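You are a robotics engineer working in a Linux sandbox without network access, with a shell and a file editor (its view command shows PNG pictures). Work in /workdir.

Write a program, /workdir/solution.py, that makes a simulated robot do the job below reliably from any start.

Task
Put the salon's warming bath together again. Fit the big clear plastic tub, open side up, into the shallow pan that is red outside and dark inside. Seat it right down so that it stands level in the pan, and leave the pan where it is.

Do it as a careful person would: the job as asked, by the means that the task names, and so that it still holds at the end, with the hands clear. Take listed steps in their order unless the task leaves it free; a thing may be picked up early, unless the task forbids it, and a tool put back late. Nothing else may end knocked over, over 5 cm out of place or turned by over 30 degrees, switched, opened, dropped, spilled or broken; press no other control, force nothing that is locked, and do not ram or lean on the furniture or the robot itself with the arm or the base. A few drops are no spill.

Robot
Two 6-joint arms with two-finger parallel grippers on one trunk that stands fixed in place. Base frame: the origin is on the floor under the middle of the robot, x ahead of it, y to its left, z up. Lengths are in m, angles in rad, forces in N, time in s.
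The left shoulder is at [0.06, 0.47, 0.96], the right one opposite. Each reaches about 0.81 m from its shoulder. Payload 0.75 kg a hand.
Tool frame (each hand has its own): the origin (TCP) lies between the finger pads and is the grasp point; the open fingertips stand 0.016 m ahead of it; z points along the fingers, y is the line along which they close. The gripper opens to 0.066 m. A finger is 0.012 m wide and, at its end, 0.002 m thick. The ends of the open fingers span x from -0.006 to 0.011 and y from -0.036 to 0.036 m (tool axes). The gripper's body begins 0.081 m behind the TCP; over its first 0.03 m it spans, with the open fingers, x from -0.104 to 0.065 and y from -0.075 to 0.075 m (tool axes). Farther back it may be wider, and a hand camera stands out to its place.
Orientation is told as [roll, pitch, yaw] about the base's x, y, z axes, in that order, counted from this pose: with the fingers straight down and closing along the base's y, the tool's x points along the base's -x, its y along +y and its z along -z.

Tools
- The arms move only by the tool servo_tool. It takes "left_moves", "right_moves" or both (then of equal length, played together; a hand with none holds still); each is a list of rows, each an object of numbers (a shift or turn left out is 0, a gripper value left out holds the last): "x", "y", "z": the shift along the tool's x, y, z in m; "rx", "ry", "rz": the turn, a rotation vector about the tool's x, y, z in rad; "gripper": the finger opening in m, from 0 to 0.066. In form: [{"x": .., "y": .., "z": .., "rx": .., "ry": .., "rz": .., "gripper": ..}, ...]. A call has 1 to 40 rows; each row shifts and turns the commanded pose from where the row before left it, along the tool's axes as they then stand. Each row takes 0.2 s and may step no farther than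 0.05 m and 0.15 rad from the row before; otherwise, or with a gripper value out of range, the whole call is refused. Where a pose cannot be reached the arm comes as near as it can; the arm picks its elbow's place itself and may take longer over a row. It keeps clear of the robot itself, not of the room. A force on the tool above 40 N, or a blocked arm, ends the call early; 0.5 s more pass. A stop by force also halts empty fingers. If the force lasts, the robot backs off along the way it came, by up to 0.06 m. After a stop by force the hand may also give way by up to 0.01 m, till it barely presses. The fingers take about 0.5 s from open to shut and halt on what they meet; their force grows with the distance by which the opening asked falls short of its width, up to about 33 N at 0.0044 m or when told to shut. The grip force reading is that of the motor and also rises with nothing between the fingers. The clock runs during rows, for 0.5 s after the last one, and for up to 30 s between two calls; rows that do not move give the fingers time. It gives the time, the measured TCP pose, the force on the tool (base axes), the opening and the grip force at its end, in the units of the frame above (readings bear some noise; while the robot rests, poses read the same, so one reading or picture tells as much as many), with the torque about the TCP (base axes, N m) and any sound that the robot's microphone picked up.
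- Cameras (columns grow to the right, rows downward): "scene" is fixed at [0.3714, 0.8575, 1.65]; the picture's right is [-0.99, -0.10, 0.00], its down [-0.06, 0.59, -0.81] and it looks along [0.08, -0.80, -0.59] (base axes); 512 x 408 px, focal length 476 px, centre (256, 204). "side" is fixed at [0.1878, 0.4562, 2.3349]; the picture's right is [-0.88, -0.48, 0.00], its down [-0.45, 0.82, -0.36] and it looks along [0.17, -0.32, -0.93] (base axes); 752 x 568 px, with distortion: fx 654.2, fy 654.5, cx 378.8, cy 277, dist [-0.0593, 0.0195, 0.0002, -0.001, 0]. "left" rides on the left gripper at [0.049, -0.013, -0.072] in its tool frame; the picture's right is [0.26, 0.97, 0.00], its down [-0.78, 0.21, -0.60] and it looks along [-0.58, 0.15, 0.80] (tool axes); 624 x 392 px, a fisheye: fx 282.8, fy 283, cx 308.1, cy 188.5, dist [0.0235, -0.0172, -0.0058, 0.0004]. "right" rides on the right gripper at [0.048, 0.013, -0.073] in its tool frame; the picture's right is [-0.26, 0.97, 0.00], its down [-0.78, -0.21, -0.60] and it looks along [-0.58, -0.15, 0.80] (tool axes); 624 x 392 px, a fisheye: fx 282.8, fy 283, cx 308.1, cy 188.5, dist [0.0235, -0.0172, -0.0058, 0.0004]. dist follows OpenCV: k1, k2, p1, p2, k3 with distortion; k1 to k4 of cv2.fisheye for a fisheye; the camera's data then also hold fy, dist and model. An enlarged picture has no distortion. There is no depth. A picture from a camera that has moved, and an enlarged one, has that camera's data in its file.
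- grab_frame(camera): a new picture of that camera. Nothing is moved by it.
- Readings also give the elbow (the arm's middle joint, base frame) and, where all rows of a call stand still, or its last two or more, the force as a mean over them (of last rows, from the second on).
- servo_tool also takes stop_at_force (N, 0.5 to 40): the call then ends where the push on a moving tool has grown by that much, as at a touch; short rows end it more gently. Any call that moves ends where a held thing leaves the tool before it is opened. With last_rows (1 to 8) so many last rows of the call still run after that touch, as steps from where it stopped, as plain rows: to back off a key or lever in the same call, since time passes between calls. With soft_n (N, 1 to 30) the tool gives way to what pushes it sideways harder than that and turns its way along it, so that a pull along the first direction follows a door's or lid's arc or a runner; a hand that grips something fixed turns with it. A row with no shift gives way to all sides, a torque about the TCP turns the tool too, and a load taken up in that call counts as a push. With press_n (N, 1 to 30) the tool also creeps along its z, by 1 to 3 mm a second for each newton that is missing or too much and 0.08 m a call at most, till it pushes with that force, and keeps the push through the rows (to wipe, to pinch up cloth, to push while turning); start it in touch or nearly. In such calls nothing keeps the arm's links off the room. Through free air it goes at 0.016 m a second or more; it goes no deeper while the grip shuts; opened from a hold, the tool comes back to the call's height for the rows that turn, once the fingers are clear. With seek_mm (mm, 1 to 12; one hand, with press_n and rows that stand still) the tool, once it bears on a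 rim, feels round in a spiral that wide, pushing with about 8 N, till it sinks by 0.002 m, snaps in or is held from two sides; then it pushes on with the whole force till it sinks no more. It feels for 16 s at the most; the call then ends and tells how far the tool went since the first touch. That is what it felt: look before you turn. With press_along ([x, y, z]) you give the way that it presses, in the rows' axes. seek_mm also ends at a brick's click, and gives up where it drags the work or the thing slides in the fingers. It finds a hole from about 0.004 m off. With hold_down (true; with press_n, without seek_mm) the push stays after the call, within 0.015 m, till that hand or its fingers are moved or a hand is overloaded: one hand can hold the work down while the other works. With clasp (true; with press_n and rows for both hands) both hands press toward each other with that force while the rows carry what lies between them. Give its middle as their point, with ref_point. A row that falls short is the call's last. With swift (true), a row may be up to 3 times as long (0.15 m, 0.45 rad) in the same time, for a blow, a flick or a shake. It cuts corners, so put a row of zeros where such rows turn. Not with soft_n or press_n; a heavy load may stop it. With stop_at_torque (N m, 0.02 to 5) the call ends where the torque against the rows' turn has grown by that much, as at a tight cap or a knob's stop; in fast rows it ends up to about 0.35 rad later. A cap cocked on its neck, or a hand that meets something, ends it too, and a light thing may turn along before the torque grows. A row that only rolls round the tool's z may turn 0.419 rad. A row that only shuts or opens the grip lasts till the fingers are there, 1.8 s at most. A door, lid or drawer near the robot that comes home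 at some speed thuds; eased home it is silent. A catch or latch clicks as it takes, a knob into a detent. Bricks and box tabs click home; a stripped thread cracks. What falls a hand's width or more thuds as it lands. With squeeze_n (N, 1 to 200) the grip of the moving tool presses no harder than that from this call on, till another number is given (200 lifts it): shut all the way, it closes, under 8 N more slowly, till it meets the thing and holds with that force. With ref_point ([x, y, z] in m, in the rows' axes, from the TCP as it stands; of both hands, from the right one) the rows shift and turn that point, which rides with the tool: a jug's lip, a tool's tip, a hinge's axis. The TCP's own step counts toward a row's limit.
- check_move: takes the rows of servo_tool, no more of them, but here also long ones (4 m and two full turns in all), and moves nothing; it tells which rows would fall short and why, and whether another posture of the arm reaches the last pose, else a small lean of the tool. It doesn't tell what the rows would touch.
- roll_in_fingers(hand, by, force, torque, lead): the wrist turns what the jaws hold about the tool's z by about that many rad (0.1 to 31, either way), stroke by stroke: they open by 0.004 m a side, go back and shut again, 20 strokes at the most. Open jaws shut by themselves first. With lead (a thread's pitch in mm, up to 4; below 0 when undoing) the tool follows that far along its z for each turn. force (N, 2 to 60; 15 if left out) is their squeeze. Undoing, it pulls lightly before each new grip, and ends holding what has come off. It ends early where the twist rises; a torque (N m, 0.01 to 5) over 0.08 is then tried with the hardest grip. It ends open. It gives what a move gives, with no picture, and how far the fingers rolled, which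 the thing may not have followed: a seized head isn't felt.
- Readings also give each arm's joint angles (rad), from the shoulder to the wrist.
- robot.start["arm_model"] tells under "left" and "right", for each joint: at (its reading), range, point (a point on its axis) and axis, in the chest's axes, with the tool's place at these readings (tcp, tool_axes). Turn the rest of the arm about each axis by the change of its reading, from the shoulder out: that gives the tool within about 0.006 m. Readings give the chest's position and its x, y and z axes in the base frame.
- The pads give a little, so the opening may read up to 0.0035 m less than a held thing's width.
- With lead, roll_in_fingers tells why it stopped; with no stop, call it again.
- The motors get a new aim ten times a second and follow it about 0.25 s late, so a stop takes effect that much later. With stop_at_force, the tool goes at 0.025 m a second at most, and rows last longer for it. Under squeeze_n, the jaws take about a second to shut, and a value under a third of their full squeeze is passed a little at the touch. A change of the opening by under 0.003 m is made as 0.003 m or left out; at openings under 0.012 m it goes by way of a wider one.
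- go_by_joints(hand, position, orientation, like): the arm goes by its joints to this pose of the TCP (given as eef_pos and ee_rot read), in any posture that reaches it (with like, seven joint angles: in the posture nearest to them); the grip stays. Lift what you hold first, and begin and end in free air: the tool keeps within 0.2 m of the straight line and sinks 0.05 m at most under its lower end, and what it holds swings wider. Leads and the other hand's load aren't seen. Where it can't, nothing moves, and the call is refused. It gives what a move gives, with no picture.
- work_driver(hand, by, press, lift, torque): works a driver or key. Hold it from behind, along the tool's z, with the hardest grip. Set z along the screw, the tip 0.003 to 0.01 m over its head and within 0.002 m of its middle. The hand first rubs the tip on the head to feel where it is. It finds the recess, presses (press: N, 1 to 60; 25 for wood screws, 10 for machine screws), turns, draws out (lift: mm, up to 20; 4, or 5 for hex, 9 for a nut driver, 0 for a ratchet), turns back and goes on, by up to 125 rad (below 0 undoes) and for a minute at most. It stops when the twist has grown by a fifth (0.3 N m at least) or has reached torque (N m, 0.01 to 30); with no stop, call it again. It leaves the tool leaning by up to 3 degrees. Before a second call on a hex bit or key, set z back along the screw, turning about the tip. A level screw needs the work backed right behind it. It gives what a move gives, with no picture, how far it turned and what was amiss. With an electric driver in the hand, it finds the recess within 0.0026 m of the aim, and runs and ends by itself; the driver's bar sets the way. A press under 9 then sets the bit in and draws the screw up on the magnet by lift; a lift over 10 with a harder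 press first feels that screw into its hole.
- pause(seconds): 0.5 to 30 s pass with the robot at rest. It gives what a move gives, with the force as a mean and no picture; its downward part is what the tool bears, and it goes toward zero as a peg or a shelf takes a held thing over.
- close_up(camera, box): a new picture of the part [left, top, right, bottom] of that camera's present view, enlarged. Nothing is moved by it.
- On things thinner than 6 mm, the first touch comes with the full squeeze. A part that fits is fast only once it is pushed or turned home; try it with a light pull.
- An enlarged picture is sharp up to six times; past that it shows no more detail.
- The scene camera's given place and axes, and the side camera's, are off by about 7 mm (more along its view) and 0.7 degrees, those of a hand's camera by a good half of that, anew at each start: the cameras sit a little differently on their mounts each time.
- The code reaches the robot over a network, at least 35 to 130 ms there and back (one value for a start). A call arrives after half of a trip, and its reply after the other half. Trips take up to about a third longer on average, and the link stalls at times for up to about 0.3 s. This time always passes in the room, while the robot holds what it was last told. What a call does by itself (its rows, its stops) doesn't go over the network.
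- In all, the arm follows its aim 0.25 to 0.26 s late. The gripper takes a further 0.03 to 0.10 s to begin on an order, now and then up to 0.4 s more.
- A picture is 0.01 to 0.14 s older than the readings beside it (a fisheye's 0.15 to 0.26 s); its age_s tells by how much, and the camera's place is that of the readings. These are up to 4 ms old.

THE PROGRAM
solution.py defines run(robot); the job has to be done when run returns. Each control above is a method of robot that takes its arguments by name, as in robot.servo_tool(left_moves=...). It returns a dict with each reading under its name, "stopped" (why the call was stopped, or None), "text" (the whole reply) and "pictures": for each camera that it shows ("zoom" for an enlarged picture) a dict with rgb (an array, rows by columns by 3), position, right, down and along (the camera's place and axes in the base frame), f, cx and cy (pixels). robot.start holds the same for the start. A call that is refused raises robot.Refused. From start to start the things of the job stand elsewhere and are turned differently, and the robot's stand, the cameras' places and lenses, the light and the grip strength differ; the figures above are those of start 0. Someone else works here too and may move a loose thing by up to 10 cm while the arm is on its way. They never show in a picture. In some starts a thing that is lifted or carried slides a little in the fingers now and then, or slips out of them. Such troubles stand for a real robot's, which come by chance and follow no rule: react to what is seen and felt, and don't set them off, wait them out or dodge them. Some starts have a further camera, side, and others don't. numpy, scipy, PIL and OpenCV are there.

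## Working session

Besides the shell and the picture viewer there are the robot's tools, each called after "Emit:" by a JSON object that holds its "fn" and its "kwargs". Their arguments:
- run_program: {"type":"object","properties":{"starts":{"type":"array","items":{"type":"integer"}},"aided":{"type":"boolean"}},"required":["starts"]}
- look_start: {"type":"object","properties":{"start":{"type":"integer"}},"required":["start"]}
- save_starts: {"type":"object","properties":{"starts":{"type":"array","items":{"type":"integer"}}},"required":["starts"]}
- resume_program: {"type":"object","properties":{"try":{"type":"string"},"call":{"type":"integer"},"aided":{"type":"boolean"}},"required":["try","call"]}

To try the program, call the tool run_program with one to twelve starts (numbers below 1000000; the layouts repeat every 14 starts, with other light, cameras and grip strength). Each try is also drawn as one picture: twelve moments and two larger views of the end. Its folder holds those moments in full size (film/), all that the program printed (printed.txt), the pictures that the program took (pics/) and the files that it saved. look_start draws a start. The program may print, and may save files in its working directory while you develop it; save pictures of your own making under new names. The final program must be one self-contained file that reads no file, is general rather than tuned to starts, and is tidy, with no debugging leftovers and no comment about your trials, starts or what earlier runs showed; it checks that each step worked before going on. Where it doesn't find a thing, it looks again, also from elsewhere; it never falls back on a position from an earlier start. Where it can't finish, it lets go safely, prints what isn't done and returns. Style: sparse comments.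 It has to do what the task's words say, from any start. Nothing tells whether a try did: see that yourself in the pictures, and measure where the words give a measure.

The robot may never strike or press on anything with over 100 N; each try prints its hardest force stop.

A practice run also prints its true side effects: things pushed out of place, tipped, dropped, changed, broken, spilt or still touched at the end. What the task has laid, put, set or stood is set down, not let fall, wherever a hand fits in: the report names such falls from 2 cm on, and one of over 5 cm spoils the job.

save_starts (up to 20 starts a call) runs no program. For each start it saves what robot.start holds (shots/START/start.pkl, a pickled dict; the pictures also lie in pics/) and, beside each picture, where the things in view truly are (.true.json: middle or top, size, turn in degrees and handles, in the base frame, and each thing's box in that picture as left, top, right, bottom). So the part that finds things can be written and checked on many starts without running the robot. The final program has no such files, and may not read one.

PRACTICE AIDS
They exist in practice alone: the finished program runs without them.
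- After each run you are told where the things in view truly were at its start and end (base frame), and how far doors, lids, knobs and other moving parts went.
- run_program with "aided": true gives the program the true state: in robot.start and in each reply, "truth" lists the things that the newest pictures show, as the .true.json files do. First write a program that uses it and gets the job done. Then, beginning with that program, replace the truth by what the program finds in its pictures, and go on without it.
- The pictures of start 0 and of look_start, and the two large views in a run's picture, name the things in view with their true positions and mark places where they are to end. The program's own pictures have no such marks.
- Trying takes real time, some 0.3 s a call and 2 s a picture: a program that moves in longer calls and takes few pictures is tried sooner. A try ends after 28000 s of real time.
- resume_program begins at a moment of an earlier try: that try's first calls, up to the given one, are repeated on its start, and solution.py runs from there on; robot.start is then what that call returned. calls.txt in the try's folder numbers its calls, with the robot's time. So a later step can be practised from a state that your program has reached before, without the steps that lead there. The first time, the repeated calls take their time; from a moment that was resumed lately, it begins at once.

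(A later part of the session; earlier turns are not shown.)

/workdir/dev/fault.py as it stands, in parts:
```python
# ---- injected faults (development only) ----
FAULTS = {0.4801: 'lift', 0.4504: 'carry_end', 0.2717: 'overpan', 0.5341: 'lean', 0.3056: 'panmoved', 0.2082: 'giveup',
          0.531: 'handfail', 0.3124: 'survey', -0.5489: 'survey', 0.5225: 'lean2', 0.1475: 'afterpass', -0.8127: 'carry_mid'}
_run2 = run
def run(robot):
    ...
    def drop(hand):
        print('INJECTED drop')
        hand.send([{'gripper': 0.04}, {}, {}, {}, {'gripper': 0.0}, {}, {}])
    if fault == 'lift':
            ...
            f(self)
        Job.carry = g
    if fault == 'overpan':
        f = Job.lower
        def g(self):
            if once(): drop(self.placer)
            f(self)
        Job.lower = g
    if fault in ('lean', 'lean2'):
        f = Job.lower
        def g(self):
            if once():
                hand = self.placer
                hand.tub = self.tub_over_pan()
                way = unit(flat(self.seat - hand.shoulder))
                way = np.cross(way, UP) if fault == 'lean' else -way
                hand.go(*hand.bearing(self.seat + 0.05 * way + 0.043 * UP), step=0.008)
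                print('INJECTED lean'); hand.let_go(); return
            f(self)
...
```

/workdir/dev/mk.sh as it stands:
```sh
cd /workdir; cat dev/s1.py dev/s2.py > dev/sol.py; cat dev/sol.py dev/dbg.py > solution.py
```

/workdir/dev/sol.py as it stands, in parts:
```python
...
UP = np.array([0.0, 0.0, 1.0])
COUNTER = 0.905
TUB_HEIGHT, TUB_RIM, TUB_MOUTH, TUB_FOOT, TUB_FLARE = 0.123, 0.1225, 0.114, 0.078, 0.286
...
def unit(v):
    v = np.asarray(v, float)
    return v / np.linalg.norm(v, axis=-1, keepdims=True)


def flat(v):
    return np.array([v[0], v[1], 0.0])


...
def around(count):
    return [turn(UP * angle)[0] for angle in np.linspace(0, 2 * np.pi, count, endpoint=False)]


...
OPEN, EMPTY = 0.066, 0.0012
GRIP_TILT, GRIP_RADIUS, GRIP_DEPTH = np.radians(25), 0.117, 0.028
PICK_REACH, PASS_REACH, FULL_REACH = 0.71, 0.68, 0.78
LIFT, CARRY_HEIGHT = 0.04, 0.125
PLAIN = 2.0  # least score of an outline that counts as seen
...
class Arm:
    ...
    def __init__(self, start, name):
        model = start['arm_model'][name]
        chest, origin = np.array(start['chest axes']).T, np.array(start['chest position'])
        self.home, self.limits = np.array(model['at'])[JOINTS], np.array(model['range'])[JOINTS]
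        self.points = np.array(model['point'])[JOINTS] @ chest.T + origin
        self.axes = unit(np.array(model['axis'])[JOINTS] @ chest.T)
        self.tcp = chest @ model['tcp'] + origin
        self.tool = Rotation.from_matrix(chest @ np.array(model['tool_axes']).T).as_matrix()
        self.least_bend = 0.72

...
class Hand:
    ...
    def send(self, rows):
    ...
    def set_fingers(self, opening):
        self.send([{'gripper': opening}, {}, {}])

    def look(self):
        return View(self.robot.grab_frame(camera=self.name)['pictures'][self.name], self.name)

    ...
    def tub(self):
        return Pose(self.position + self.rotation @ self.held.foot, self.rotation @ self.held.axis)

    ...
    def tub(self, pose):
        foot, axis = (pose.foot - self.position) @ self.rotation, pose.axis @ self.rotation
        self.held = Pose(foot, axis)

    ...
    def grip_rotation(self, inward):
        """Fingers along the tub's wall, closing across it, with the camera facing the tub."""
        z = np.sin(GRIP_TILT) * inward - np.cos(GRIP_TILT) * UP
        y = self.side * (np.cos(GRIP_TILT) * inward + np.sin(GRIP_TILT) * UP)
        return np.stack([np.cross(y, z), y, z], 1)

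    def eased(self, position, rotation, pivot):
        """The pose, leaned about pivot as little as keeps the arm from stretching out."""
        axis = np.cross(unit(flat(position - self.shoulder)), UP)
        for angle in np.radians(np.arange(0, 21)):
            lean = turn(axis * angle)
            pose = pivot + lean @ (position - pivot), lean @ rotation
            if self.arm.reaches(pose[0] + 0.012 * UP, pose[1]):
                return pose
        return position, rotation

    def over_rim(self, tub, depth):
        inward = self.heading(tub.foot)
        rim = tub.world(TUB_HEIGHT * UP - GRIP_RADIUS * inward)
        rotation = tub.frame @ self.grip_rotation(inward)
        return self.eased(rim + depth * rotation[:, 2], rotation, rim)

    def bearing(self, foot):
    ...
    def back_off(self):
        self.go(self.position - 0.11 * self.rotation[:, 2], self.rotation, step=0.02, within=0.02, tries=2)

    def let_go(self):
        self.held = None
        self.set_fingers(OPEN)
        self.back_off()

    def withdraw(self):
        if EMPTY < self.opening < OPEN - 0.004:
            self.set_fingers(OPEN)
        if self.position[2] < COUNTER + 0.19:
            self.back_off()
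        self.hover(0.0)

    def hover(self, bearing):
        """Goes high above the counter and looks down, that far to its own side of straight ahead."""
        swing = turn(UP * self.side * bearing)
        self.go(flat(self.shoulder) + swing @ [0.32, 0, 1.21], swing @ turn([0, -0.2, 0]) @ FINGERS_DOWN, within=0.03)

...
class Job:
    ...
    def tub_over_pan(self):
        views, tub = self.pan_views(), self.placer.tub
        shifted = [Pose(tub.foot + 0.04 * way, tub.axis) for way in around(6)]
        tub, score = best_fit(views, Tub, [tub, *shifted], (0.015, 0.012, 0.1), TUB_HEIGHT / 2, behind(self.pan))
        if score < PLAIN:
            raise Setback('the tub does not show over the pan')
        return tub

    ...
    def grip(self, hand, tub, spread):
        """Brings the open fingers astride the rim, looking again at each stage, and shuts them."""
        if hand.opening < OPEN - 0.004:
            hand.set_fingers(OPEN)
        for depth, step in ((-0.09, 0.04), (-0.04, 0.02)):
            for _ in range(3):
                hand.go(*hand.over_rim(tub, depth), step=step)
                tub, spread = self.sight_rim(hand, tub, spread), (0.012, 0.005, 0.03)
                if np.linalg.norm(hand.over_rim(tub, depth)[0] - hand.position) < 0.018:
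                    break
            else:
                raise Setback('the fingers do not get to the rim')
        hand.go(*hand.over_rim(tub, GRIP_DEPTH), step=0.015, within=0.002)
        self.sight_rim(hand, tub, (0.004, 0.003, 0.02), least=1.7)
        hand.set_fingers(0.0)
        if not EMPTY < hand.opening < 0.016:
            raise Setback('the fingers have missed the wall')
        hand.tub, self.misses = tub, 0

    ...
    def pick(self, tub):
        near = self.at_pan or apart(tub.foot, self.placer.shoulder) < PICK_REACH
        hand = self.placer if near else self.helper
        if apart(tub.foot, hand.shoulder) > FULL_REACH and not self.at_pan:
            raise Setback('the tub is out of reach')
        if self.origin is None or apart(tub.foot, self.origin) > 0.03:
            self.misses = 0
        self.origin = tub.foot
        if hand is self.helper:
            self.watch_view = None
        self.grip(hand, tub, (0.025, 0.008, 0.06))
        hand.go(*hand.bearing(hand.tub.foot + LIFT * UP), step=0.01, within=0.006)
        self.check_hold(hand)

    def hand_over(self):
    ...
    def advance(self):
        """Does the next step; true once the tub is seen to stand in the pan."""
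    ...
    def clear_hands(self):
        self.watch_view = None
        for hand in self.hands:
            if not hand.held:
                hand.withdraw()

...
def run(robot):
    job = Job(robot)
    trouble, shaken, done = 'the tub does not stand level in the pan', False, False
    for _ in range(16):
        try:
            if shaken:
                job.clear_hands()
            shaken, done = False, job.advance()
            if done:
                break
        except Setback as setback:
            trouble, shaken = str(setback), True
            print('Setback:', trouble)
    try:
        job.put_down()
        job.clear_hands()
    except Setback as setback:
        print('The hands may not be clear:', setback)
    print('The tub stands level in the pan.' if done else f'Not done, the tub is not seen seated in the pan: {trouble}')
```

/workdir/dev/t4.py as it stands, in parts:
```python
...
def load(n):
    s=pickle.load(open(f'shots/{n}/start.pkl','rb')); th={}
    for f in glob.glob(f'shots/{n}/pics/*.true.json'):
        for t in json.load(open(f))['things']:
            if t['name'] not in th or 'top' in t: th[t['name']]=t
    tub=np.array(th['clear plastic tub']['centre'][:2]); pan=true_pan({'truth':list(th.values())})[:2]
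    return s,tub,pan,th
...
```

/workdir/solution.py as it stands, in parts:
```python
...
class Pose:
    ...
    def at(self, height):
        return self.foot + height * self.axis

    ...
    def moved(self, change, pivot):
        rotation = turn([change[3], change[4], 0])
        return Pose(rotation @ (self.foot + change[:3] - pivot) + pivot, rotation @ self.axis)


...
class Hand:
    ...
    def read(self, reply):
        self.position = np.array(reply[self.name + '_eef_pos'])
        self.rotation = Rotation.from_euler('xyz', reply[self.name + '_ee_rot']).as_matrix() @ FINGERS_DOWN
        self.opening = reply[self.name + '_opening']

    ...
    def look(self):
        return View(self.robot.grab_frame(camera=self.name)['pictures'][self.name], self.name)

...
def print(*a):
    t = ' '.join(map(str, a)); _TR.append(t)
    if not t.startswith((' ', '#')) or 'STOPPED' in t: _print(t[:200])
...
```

View /workdir/runs/010_start110/film.png

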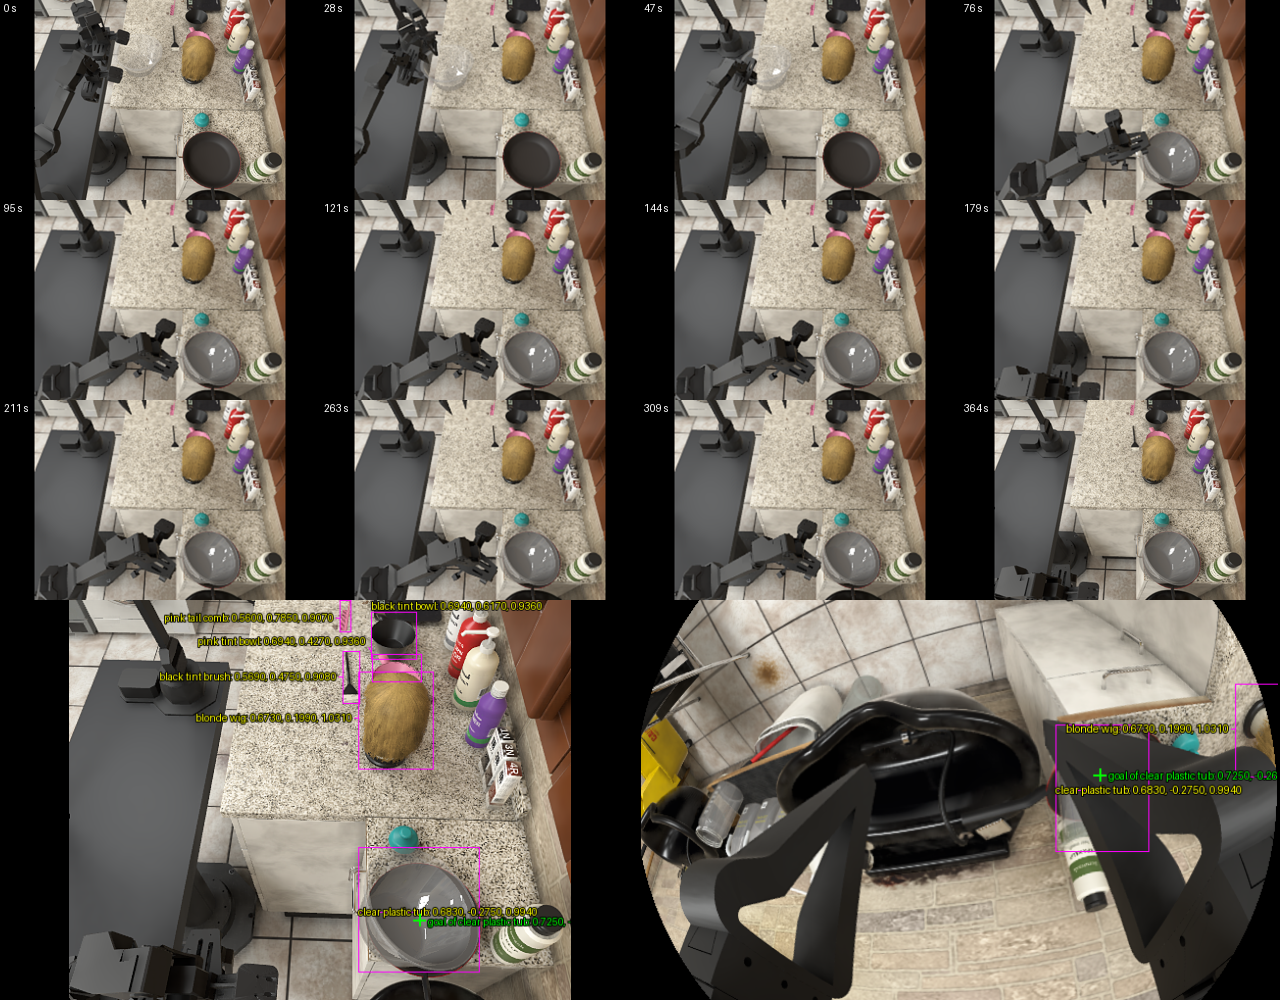

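View /workdir/runs/010_start113/film.png

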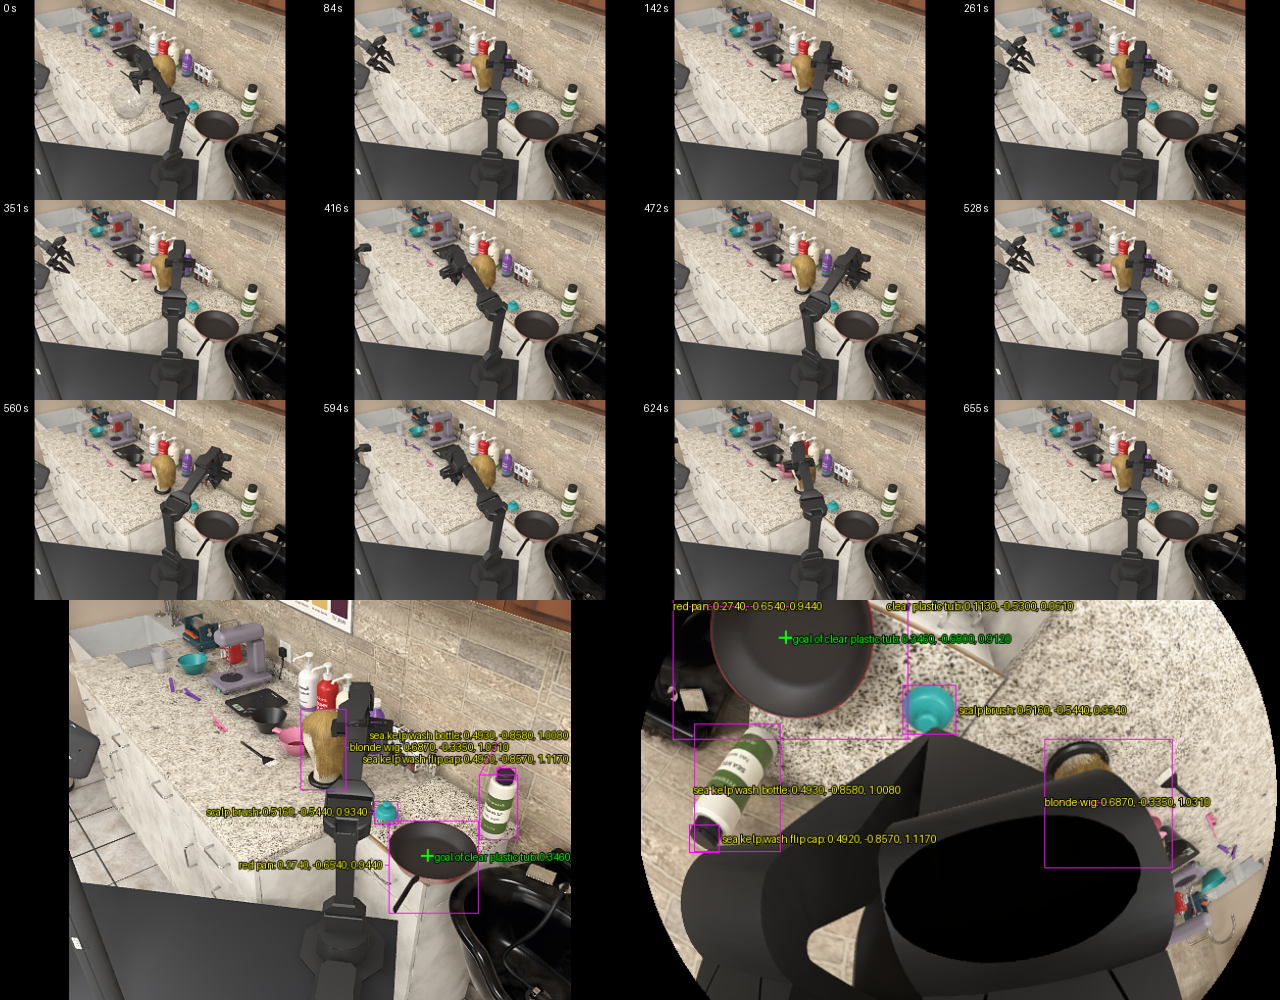

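```bash
cd /workdir; cp solution.py dev/sol_run010.py; cat > dev/t11.py <<'E'
import sys,pickle,os,glob,io,contextlib,time
import numpy as np
from multiprocessing import Pool
src=open('/workdir/dev/sol_run010.py').read()
class End(BaseException): pass
class Mock:
    class Refused(Exception): pass
    def __init__(s,L): s.L=L; s.start=L[0][2]; s.i=0
    def __getattr__(s,k):
        def g(**a):
            s.i+=1
            if s.i>=len(s.L) or s.L[s.i][0]!=k or s.i>80: raise End()
            return s.L[s.i][2]
        return g
def one(d):
    L=pickle.load(open(d+'/log.pkl','rb')); G={}
    exec(src,G); out=[]
    G['_print']=lambda *a:None
    if '010' not in d: G['FAULTS'].clear()
    Job,Pose,Tub=G['Job'],G['Pose'],G['Tub']; m=Mock(L)
    def check(self,hand):
        v=hand.look(); res=[]
        t=[x for x in L[m.i][2]['truth'] if x['name']=='clear plastic tub'][0]
        for c in [(0,0,0),(0.022,0,0),(0.015,0.2,0),(0.015,-0.2,0),(0.01,0,0.2),(0.01,0,-0.2),(0,0.4,0),(0,-0.4,0)]:
            h=hand.held.moved(np.r_[0,0,c],np.zeros(3)); g=Pose(hand.position+hand.rotation@h.foot,hand.rotation@h.axis)
            res.append(G['_fit']([v],Tub,g,(0.008,0.006,0.1),hand.position,0.025))
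        b=int(np.argmax([r[1] for r in res]))
        e=lambda p:np.round((p.at(.0615)-t['centre'])*1000)
        out.append(f"{d[-12:]} #{m.i} {hand.name:5} {np.round([r[1] for r in res],1)} first {e(res[0][0])} t{np.degrees(res[0][0].tilt):.0f} best {b} {e(res[b][0])} t{np.degrees(res[b][0].tilt):.0f} true t{t['tilt']}")
        if res[0][1]>1.4: hand.tub=res[0][0]
    Job.check_hold=check
    os.makedirs('/tmp/w',exist_ok=True); os.chdir('/tmp/w')
    try: G['run'](m)
    except End: pass
    return '\n'.join(out)
if __name__=='__main__':
    np.set_printoptions(suppress=True,linewidth=200)
    ds=[os.path.abspath(d) for a in sys.argv[1:] for d in sorted(glob.glob(a))]
    with Pool(4) as p:
        for o in p.imap(one,ds): print(o)
E
nproc; time python dev/t11.py 'runs/010*' 'runs/009*11[2-5]'
```

```text
2
010_start100 #24 left  [1.7 2.5 2.5 1.9 2.1 1.7 1.2 1.9] first [-5. 17. 24.] t3 best 1 [-1.  7. -0.] t4 true t7
010_start100 #27 left  [1.8 2.8 2.9 1.5 1.7 3.  1.6 0.9] first [ 3. 17. 24.] t6 best 5 [ 0.  5. -0.] t8 true t9
010_start100 #45 right [1.8 2.3 1.9 1.9 2.1 2.2 1.5 1.8] first [-5. -7. 23.] t16 best 1 [-0.  4. 11.] t10 true t3
010_start103 #12 left  [2.7 2.7 2.8 2.  2.7 2.7 1.7 1.9] first [  2.   4. -12.] t0 best 2 [  3.   4. -12.] t0 true t7
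010_start103 #15 left  [2.4 2.6 2.6 2.2 2.4 2.5 1.5 1.3] first [ 12.   7. -13.] t1 best 1 [  9.   1. -21.] t1 true t8
010_start103 #35 right [2.8 2.7 2.2 2.7 2.8 2.8 2.1 1.7] first [0. 6. 6.] t9 best 4 [-1.  8.  3.] t9 true t9
010_start104 #12 left  [3.1 3.1 3.  3.  3.1 2.9 1.6 1.7] first [-2. -8. -7.] t1 best 1 [ -4. -10.  -9.] t2 true t6
010_start104 #14 left  [2.2 2.4 2.3 2.3 2.5 2.3 1.6 1.7] first [-7. -4.  3.] t3 best 4 [ -3. -13. -14.] t2 true t6
010_start104 #31 right [2.1 2.6 2.5 2.5 2.5 2.3 2.1 1.4] first [-11.  16.  -8.] t11 best 1 [ -8.  28. -26.] t9 true t11
010_start105 #16 left  [2.5 2.3 2.5 1.8 2.2 2.5 1.5 1.7] first [5. 9. 6.] t3 best 0 [5. 9. 6.] t3 true t5
010_start105 #19 left  [2.4 1.7 2.  1.7 1.9 2.3 2.  1.6] first [9. 7. 3.] t5 best 0 [9. 7. 3.] t5 true t3
010_start105 #36 right [1.8 1.9 1.2 1.8 1.5 1.5 1.5 1.7] first [  9. -12.   4.] t1 best 1 [  9.  -3. -13.] t1 true t4
010_start106 #13 left  [2.6 2.4 2.4 2.5 2.6 2.6 1.3 1.5] first [  3.   7. -11.] t5 best 0 [  3.   7. -11.] t5 true t8
010_start106 #16 left  [1.7 1.8 1.9 1.8 1.8 1.6 1.5 1.7] first [ 13.   6. -14.] t4 best 2 [ 14.   6. -15.] t4 true t3
010_start106 #34 right [2.5 2.5 2.3 2.3 2.4 2.3 1.8 1.9] first [ 7. -5. -4.] t4 best 1 [  1.   6. -22.] t8 true t1
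010_start107 #11 left  [2.3 2.5 2.4 2.2 2.4 2.4 1.6 2.1] first [-9.  6.  3.] t2 best 1 [-9.  5.  2.] t2 true t2
010_start107 #14 left  [1.6 2.  2.  2.1 1.4 1.4 1.  1. ] first [-9. 11.  6.] t1 best 3 [ 4. -9. 15.] t13 true t0
010_start107 #31 right [2.6 2.5 1.9 2.4 2.5 2.4 1.7 1.8] first [-7.  9. 17.] t4 best 0 [-7.  9. 17.] t4 true t2
010_start108 #11 left  [2.6 2.8 2.7 2.1 2.7 3.  1.7 1.8] first [-3. -3.  5.] t1 best 5 [-4. -4.  4.] t0 true t4
010_start108 #13 left  [2.7 2.8 2.8 2.  2.7 2.7 1.6 1.9] first [ 0. -7. -4.] t3 best 2 [-1. -8. -5.] t2 true t4
010_start108 #27 left  [2.7 2.6 2.6 1.8 2.4 2.6 1.5 1.4] first [-1. -7. -7.] t2 best 0 [-1. -7. -7.] t2 true t5
010_start108 #42 right [2.4 2.8 2.4 2.8 2.3 2.6 1.8 1.7] first [11. -3. -8.] t5 best 3 [ 10.   5. -22.] t3 true t7
010_start109 #23 left  [2.6 2.3 2.5 2.2 2.5 2.6 1.7 1.7] first [4. 5. 4.] t1 best 0 [4. 5. 4.] t1 true t3
010_start109 #25 left  [2.7 2.6 2.8 2.4 2.7 2.8 2.3 1.9] first [11. -7. -6.] t2 best 2 [10. -7. -7.] t2 true t4
010_start109 #37 right [2.5 2.5 1.9 2.6 2.6 2.6 1.9 1.8] first [-1.  5.  4.] t6 best 4 [-1.  6.  3.] t6 true t7
010_start110 #13 left  [1.9 1.4 2.3 1.7 1.8 1.9 1.8 1. ] first [-19.  12. -14.] t10 best 2 [-14.   6. -36.] t14 true t1
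010_start110 #16 left  [2.5 2.5 1.6 2.  2.5 2.1 1.9 0.9] first [ 0. 11.  1.] t9 best 4 [ 1. 12.  1.] t8 true t7
010_start110 #32 right [2.7 2.7 2.8 2.8 2.8 2.8 2.1 1.9] first [ -5.  -1. -11.] t6 best 4 [ -5.  -2. -10.] t6 true t9
010_start111 #15 left  [2.4 2.3 2.4 1.9 1.8 2.4 1.4 1.9] first [5. 2. 5.] t7 best 2 [ 5. -3. -3.] t2 true t2
010_start111 #17 left  [2.2 2.5 2.5 2.3 2.1 2.2 1.4 1.4] first [ 7. -5.  6.] t0 best 2 [ 9. -6.  2.] t3 true t6
010_start111 #37 right [2.6 2.7 2.5 1.7 2.6 2.8 2.5 2.1] first [  2.  -7. -11.] t6 best 5 [ -0.  -6. -12.] t6 true t8
010_start113 #12 right [2.  2.3 2.1 2.3 2.1 2.5 1.8 1.6] first [ 3. -5. 13.] t3 best 5 [10. -8. 11.] t3 true t2
/010_start99 #40 right [2.  1.8 2.  1.8 1.9 2.  2.  1.3] first [ -3. -10.   8.] t0 best 6 [ 3. -8. 42.] t16 true t5
009_start112 #11 left  [2.8 2.8 3.  2.4 2.7 2.8 1.7 2.4] first [-5.  4. -2.] t3 best 2 [-4.  5. -1.] t3 true t6
009_start112 #14 left  [2.5 2.5 2.5 2.3 2.5 2.5 2.2 1.4] first [-5.  4. -4.] t1 best 2 [-7.  4. -6.] t4 true t3
009_start112 #28 right [2.4 2.6 2.1 2.4 2.5 2.2 2.2 1.7] first [4. 5. 5.] t2 best 1 [  5.  19. -25.] t5 true t1
009_start113 #12 right [2.2 2.3 2.  2.3 1.9 2.1 2.  1.4] first [10. -8. 11.] t4 best 1 [ 12.   4. -10.] t4 true t2
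009_start114 #11 left  [2.7 2.8 3.  2.7 2.7 2.9 2.  2. ] first [ 7.  4. -4.] t2 best 2 [  9.  -1. -14.] t2 true t4
009_start114 #14 left  [2.1 2.5 2.5 1.8 2.4 2.4 1.6 1.5] first [  8.  -3. -11.] t1 best 1 [ 14.  -2. -11.] t1 true t2
009_start114 #34 right [2.8 2.9 2.8 2.7 2.8 2.7 2.2 2. ] first [-6. -4.  4.] t4 best 1 [-6. -3.  4.] t4 true t4
009_start115 #10 left  [2.3 2.8 2.8 2.4 2.5 2.5 1.4 2.4] first [2. 1. 8.] t3 best 2 [ 10. -10. -18.] t6 true t3
009_start115 #12 left  [2.2 2.7 2.3 2.2 2.1 2.3 1.7 2.1] first [8. 1. 9.] t1 best 1 [ 11. -10. -15.] t4 true t5
009_start115 #30 right [2.6 2.6 1.8 2.6 2.6 2.6 1.8 1.8] first [-2. -0.  9.] t7 best 5 [-8.  1.  9.] t9 true t3
real	2m58.229s
user	4m45.521s
sys	0m15.606s
```

```bash
cd /workdir; cp dev/s1.py dev/s1_bak.py; cp dev/s2.py dev/s2_bak.py; python - <<'E'
import re
def sub(path, pairs):
    s=open(path).read()
    for a,b in pairs:
        assert s.count(a)==1,a
        s=s.replace(a,b)
    open(path,'w').write(s)
sub('dev/s2.py',[
('''    def eased(self, position, rotation, pivot):
        """The pose, leaned about pivot as little as keeps the arm from stretching out."""
        axis = np.cross(unit(flat(position - self.shoulder)), UP)
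        for angle in np.radians(np.arange(0, 21)):
''','''    def eased(self, position, rotation, pivot, most=MOST_LEAN):
        """The pose, leaned about pivot as little as keeps the arm from stretching out."""
        axis = np.cross(unit(flat(position - self.shoulder)), UP)
        for angle in np.arange(0, most, np.radians(1)):
'''),
('''        return self.eased(rim + depth * rotation[:, 2], rotation, rim)
''','''        return self.eased(rim + depth * rotation[:, 2], rotation, rim, MOST_LEAN + tub.tilt)

    def squared(self):
        """The tub in the tool's frame once the fingers have turned its wall to lie along them."""
        inward = np.array([1.0, 0.0, 0.0])
        rotation = self.grip_rotation(inward)
        return Pose((GRIP_RADIUS * inward - TUB_HEIGHT * UP) @ rotation - [0, 0, GRIP_DEPTH], UP @ rotation)
'''),
('''GRIP_TILT, GRIP_RADIUS, GRIP_DEPTH = np.radians(25), 0.117, 0.028
''','''GRIP_TILT, GRIP_RADIUS, GRIP_DEPTH = np.radians(25), 0.117, 0.028
MOST_LEAN = np.radians(21)
'''),
('''        if EMPTY < self.opening < OPEN - 0.004:
            self.set_fingers(OPEN)
        if self.position[2] < COUNTER + 0.19:
            self.back_off()
        self.hover(0.0)
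''','''        if self.opening > EMPTY:
            self.open()
        if self.position[2] < COUNTER + 0.19:
            self.back_off()
        self.open()
        self.hover(0.0)
'''),
('''    def look(self):
''','''    def open(self):
        if self.opening < OPEN - 0.004:
            self.set_fingers(OPEN)

    def look(self):
'''),
('''        self.held = None
        self.set_fingers(OPEN)
        self.back_off()
''','''        self.held = None
        self.open()
        self.back_off()
'''),
('''        if hand.opening < OPEN - 0.004:
            hand.set_fingers(OPEN)
        for depth''','''        hand.open()
        for depth'''),
('''        self.grip(hand, tub, (0.025, 0.008, 0.06))
''','''        self.grip(hand, tub, (0.025, 0.008, 0.06))
        if self.at_pan:
            hand.held = hand.squared()
'''),
('''        shifted = [Pose(tub.foot + 0.04 * way, tub.axis) for way in around(6)]
''','''        shifted = [Pose(tub.foot + 0.04 * way, tub.axis) for way in (*around(6), -UP)]
'''),
('''    trouble, shaken, done = 'the tub does not stand level in the pan', False, False
    for _ in range(16):
        try:
            if shaken:
                job.clear_hands()
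            shaken, done = False, job.advance()
            if done:
                break
        except Setback as setback:
            trouble, shaken = str(setback), True
            print('Setback:', trouble)
''','''    trouble, failures, done = 'it does not stand level', 0, False
    for _ in range(20):
        try:
            if failures:
                job.clear_hands()
            done, failures = job.advance(), 0
        except Setback as setback:
            trouble, failures = str(setback), failures + 1
            print('Setback:', trouble)
        if done or failures > 6:
            break
'''),
('''    print('The tub stands level in the pan.' if done else f'Not done, the tub is not seen seated in the pan: {trouble}')
''','''    if done:
        print('The tub stands level in the pan.')
    else:
        print('Not done, the tub is not seen seated in the pan:', trouble)
'''),
('''        self.tool = Rotation.from_matrix(chest @ np.array(model['tool_axes']).T).as_matrix()
''','''        self.tool = Rotation.from_matrix(chest @ np.array(model['tool_axes']).T).as_matrix()
'''),
])
s=open('dev/fault.py').read()
s=s.replace("{0.4801: 'lift', 0.4504: 'carry_end', 0.2717: 'overpan', 0.5341: 'lean', 0.3056: 'panmoved', 0.2082: 'giveup',\n          0.531: 'handfail', 0.3124: 'survey', -0.5489: 'survey', 0.5225: 'lean2', 0.1475: 'afterpass', -0.8127: 'carry_mid'}",
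"{0.4801: 'lift', 0.5341: 'lean', 0.3056: 'lean3', 0.2082: 'lean2', -0.5489: 'lean2', 0.5225: 'lean2', 0.1475: 'afterpass', 0.4504: 'lean4'}")
s=s.replace("fault in ('lean', 'lean2')","fault in ('lean', 'lean2', 'lean3', 'lean4')").replace("way = np.cross(way, UP) if fault == 'lean' else -way","way = {'lean': 1.2 * np.cross(way, UP), 'lean2': -way, 'lean3': -1.2 * np.cross(way, UP), 'lean4': unit(np.cross(way, UP) - way) * 1.1}[fault]")
s=s.replace("hand.send([{'gripper': 0.04}, {}, {}, {}, {'gripper': 0.0}, {}, {}])","hand.send([{'gripper': 0.066}, {}, {}, {}, {'z': -0.03}, {'z': -0.02}, {}, {'gripper': 0.0}, {}, {}])")
open('dev/fault.py','w').write(s)
E
sh dev/mk.sh; cat dev/fault.py >> solution.py; python -c "import solution"; awk 'length>120{print FILENAME": "FNR": "length}' dev/s1.py dev/s2.py; python -m pyflakes dev/sol.py
```

```text
python3.13: No module named pyflakes
```

Emit:
{"fn": "run_program", "kwargs": {"starts": [110,107,99,105,106,103,100,111], "aided": true}}

```text
start 110: the program ran to its end; ended at 170 s after 115 calls; force stops 0; side effects: none; picture: runs/011_start110/film.png
truly, at the start (base frame, m): clear plastic tub middle [0.381, 0.257, 0.966], turned 102.0 degrees; red pan top [0.725, -0.26, 0.909], turned -92.0 degrees; blonde wig middle [0.673, 0.199, 1.031], turned -105.0 degrees
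truly, at the end (base frame, m): clear plastic tub middle [0.709, -0.258, 0.97], turned 29.0 degrees; red pan top [0.723, -0.26, 0.909], turned -91.0 degrees; black tint brush middle [0.569, 0.475, 0.908], turned -86.0 degrees; pink tint bowl middle [0.694, 0.427, 0.936], turned 110.0 degrees; blonde wig middle [0.673, 0.199, 1.031], turned -105.0 degrees; black tint bowl middle [0.694, 0.617, 0.936], turned 110.0 degrees; pink tail comb middle [0.56, 0.785, 0.907], turned -95.0 degrees
truly, parts that move: top perm drawer slides from 0 (shut) to 352 (open) mm: 0 at the start, 0 to 0 on the way, 0 at the end; sea kelp wash flip cap turns from 0 (shut) to 130 (open) degrees: -0 at the start, -0 to -0 on the way, -0 at the end; white cabinet drawer slides from 0 (shut) to 240 (open) mm: 0 at the start, 0 to 0 on the way, 0 at the end
fault lean2
side dropped
Setback: the tub is no longer where it was
INJECTED lean
Setback: the tub is no longer where it was
Setback: the tub is no longer where it was
The tub stands level in the pan.

start 107: the program ran to its end; ended at 124 s after 85 calls; force stops 0; side effects: none; picture: runs/011_start107/film.png
truly, at the start (base frame, m): clear plastic tub middle [0.37, 0.284, 0.966], turned 170.0 degrees; red pan top [0.725, -0.16, 0.909], turned -92.0 degrees
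truly, at the end (base frame, m): clear plastic tub middle [0.712, -0.17, 0.97], turned 106.0 degrees; red pan top [0.723, -0.16, 0.909], turned -92.0 degrees; black tint brush middle [0.569, 0.575, 0.908], turned -86.0 degrees; blonde wig middle [0.673, 0.299, 1.031], turned -105.0 degrees; pink tint bowl middle [0.694, 0.527, 0.936], turned 110.0 degrees
truly, parts that move: top perm drawer slides from 0 (shut) to 352 (open) mm: 0 at the start, 0 to 0 on the way, 0 at the end; sea kelp wash flip cap turns from 0 (shut) to 130 (open) degrees: -0 at the start, -0 to -0 on the way, -0 at the end; white cabinet drawer slides from 0 (shut) to 240 (open) mm: 0 at the start, 0 to 0 on the way, 0 at the end
fault lean2
INJECTED lean
Setback: the tub is no longer where it was
Setback: the tub is no longer where it was
The tub stands level in the pan.

start 99: the program ran to its end; ended at 82 s after 62 calls; force stops 0; side effects: none; picture: runs/011_start99/film.png
truly, at the start (base frame, m): clear plastic tub middle [0.43, -0.171, 0.966], turned 43.0 degrees; red pan top [0.347, -0.68, 0.909], turned 160.0 degrees; scalp brush middle [0.516, -0.544, 0.934], turned -135.0 degrees; blonde wig middle [0.688, -0.335, 1.031], turned -150.0 degrees; red pan middle [0.274, -0.654, 0.944], turned 160.0 degrees
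truly, at the end (base frame, m): clear plastic tub middle [0.351, -0.68, 0.97], turned -47.0 degrees; red pan top [0.347, -0.68, 0.909], turned 160.0 degrees; scalp brush middle [0.516, -0.544, 0.934], turned -135.0 degrees; red pan middle [0.274, -0.654, 0.944], turned 160.0 degrees; blonde wig middle [0.688, -0.335, 1.031], turned -150.0 degrees; sea kelp wash flip cap middle [0.492, -0.857, 1.117], turned to -0.0 degrees (shut 0.0, open 130.0)
truly, parts that move: top perm drawer slides from 0 (shut) to 352 (open) mm: 0 at the start, 0 to 0 on the way, 0 at the end; sea kelp wash flip cap turns from 0 (shut) to 130 (open) degrees: -0 at the start, -0 to -0 on the way, -0 at the end; white cabinet drawer slides from 0 (shut) to 240 (open) mm: 0 at the start, 0 to 0 on the way, 0 at the end
fault lean2
side dropped
INJECTED lean
The tub stands level in the pan.

start 105: the program ran to its end; ended at 105 s after 82 calls; force stops 0; side effects: none; picture: runs/011_start105/film.png
truly, at the start (base frame, m): clear plastic tub middle [0.37, 0.327, 0.966], turned -101.0 degrees; red pan top [0.725, -0.16, 0.909], turned -92.0 degrees; blonde wig middle [0.673, 0.299, 1.031], turned -105.0 degrees
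truly, at the end (base frame, m): clear plastic tub middle [0.729, -0.16, 0.97], turned -159.0 degrees; red pan top [0.725, -0.16, 0.909], turned -92.0 degrees; black tint brush middle [0.569, 0.575, 0.908], turned -86.0 degrees; blonde wig middle [0.673, 0.299, 1.031], turned -105.0 degrees; pink tint bowl middle [0.694, 0.527, 0.936], turned 110.0 degrees
truly, parts that move: top perm drawer slides from 0 (shut) to 352 (open) mm: 0 at the start, 0 to 0 on the way, 0 at the end; sea kelp wash flip cap turns from 0 (shut) to 130 (open) degrees: -0 at the start, -0 to -0 on the way, -0 at the end; white cabinet drawer slides from 0 (shut) to 240 (open) mm: 0 at the start, 0 to 0 on the way, 0 at the end
fault lean
side dropped
INJECTED lean
The tub stands level in the pan.

start 106: the program ran to its end; ended at 86 s after 56 calls; force stops 0; side effects: none; picture: runs/011_start106/film.png
truly, at the start (base frame, m): clear plastic tub middle [0.39, 0.297, 0.966], turned 160.0 degrees; red pan top [0.725, -0.16, 0.909], turned -92.0 degrees
truly, at the end (base frame, m): clear plastic tub middle [0.717, -0.151, 0.97], turned 65.0 degrees; red pan top [0.725, -0.16, 0.909], turned -92.0 degrees; black tint brush middle [0.569, 0.575, 0.908], turned -86.0 degrees; blonde wig middle [0.673, 0.299, 1.031], turned -105.0 degrees; pink tint bowl middle [0.694, 0.527, 0.936], turned 110.0 degrees
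truly, parts that move: top perm drawer slides from 0 (shut) to 352 (open) mm: 0 at the start, 0 to 0 on the way, 0 at the end; sea kelp wash flip cap turns from 0 (shut) to 130 (open) degrees: -0 at the start, -0 to -0 on the way, -0 at the end; white cabinet drawer slides from 0 (shut) to 240 (open) mm: 0 at the start, 0 to 0 on the way, 0 at the end
fault lean3
INJECTED lean
The tub stands level in the pan.

start 103: the program ran to its end; ended at 183 s after 141 calls; force stops 0; side effects: none; picture: runs/011_start103/film.png
truly, at the start (base frame, m): clear plastic tub middle [0.392, 0.251, 0.966], turned 162.0 degrees; red pan top [0.725, -0.21, 0.909], turned -92.0 degrees; blonde wig middle [0.673, 0.249, 1.031], turned -105.0 degrees
truly, at the end (base frame, m): clear plastic tub middle [0.726, -0.21, 0.97], turned 115.0 degrees; red pan top [0.725, -0.21, 0.909], turned -92.0 degrees; black tint brush middle [0.569, 0.525, 0.908], turned -86.0 degrees; blonde wig middle [0.673, 0.249, 1.031], turned -105.0 degrees; pink tint bowl middle [0.694, 0.477, 0.936], turned 110.0 degrees
truly, parts that move: top perm drawer slides from 0 (shut) to 352 (open) mm: 0 at the start, 0 to 0 on the way, 0 at the end; second perm drawer slides from 0 (shut) to 352 (open) mm: 0 at the start, 0 to 0 on the way, 0 at the end; sea kelp wash flip cap turns from 0 (shut) to 130 (open) degrees: -0 at the start, -0 to -0 on the way, -0 at the end; white cabinet drawer slides from 0 (shut) to 240 (open) mm: 0 at the start, 0 to 0 on the way, 0 at the end
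fault lean4
Setback: the tub is no longer where it was
INJECTED lean
Setback: the tub is no longer where it was
Setback: the tub is no longer where it was
The tub stands level in the pan.

start 100: the program ran to its end; ended at 115 s after 81 calls; force stops 0; side effects: none; picture: runs/011_start100/film.png
truly, at the start (base frame, m): clear plastic tub middle [0.381, 0.283, 0.966], turned -115.0 degrees; red pan top [0.689, -0.18, 0.909], turned 172.0 degrees; blonde wig middle [0.673, 0.299, 1.031], turned -105.0 degrees
truly, at the end (base frame, m): clear plastic tub middle [0.692, -0.179, 0.97], turned -176.0 degrees; red pan top [0.689, -0.18, 0.909], turned 172.0 degrees; black tint brush middle [0.569, 0.575, 0.908], turned -86.0 degrees; blonde wig middle [0.673, 0.299, 1.031], turned -105.0 degrees; pink tint bowl middle [0.694, 0.527, 0.936], turned 110.0 degrees
truly, parts that move: top perm drawer slides from 0 (shut) to 352 (open) mm: 0 at the start, 0 to 0 on the way, 0 at the end; sea kelp wash flip cap turns from 0 (shut) to 130 (open) degrees: -0 at the start, -0 to -0 on the way, -0 at the end; white cabinet drawer slides from 0 (shut) to 240 (open) mm: 0 at the start, 0 to 0 on the way, 0 at the end
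fault lift
side dropped
INJECTED drop
Setback: the tub has slipped out of the fingers
The tub stands level in the pan.

start 111: the program ran to its end; ended at 114 s after 79 calls; force stops 0; side effects: none; picture: runs/011_start111/film.png
truly, at the start (base frame, m): clear plastic tub middle [0.392, 0.311, 0.966], turned 101.0 degrees; red pan top [0.699, -0.173, 0.909], turned -92.0 degrees
truly, at the end (base frame, m): clear plastic tub middle [0.704, -0.174, 0.97], turned 36.0 degrees; red pan top [0.699, -0.173, 0.909], turned -92.0 degrees; black tint brush middle [0.569, 0.575, 0.908], turned -86.0 degrees; blonde wig middle [0.673, 0.299, 1.031], turned -105.0 degrees; pink tint bowl middle [0.694, 0.527, 0.936], turned 110.0 degrees
truly, parts that move: top perm drawer slides from 0 (shut) to 352 (open) mm: 0 at the start, 0 to 0 on the way, 0 at the end; sea kelp wash flip cap turns from 0 (shut) to 130 (open) degrees: -0 at the start, -0 to -0 on the way, -0 at the end; white cabinet drawer slides from 0 (shut) to 240 (open) mm: 0 at the start, 0 to 0 on the way, 0 at the end
fault afterpass
side dropped
INJECTED drop
Setback: the tub has slipped out of the fingers
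The tub stands level in the pan.
```

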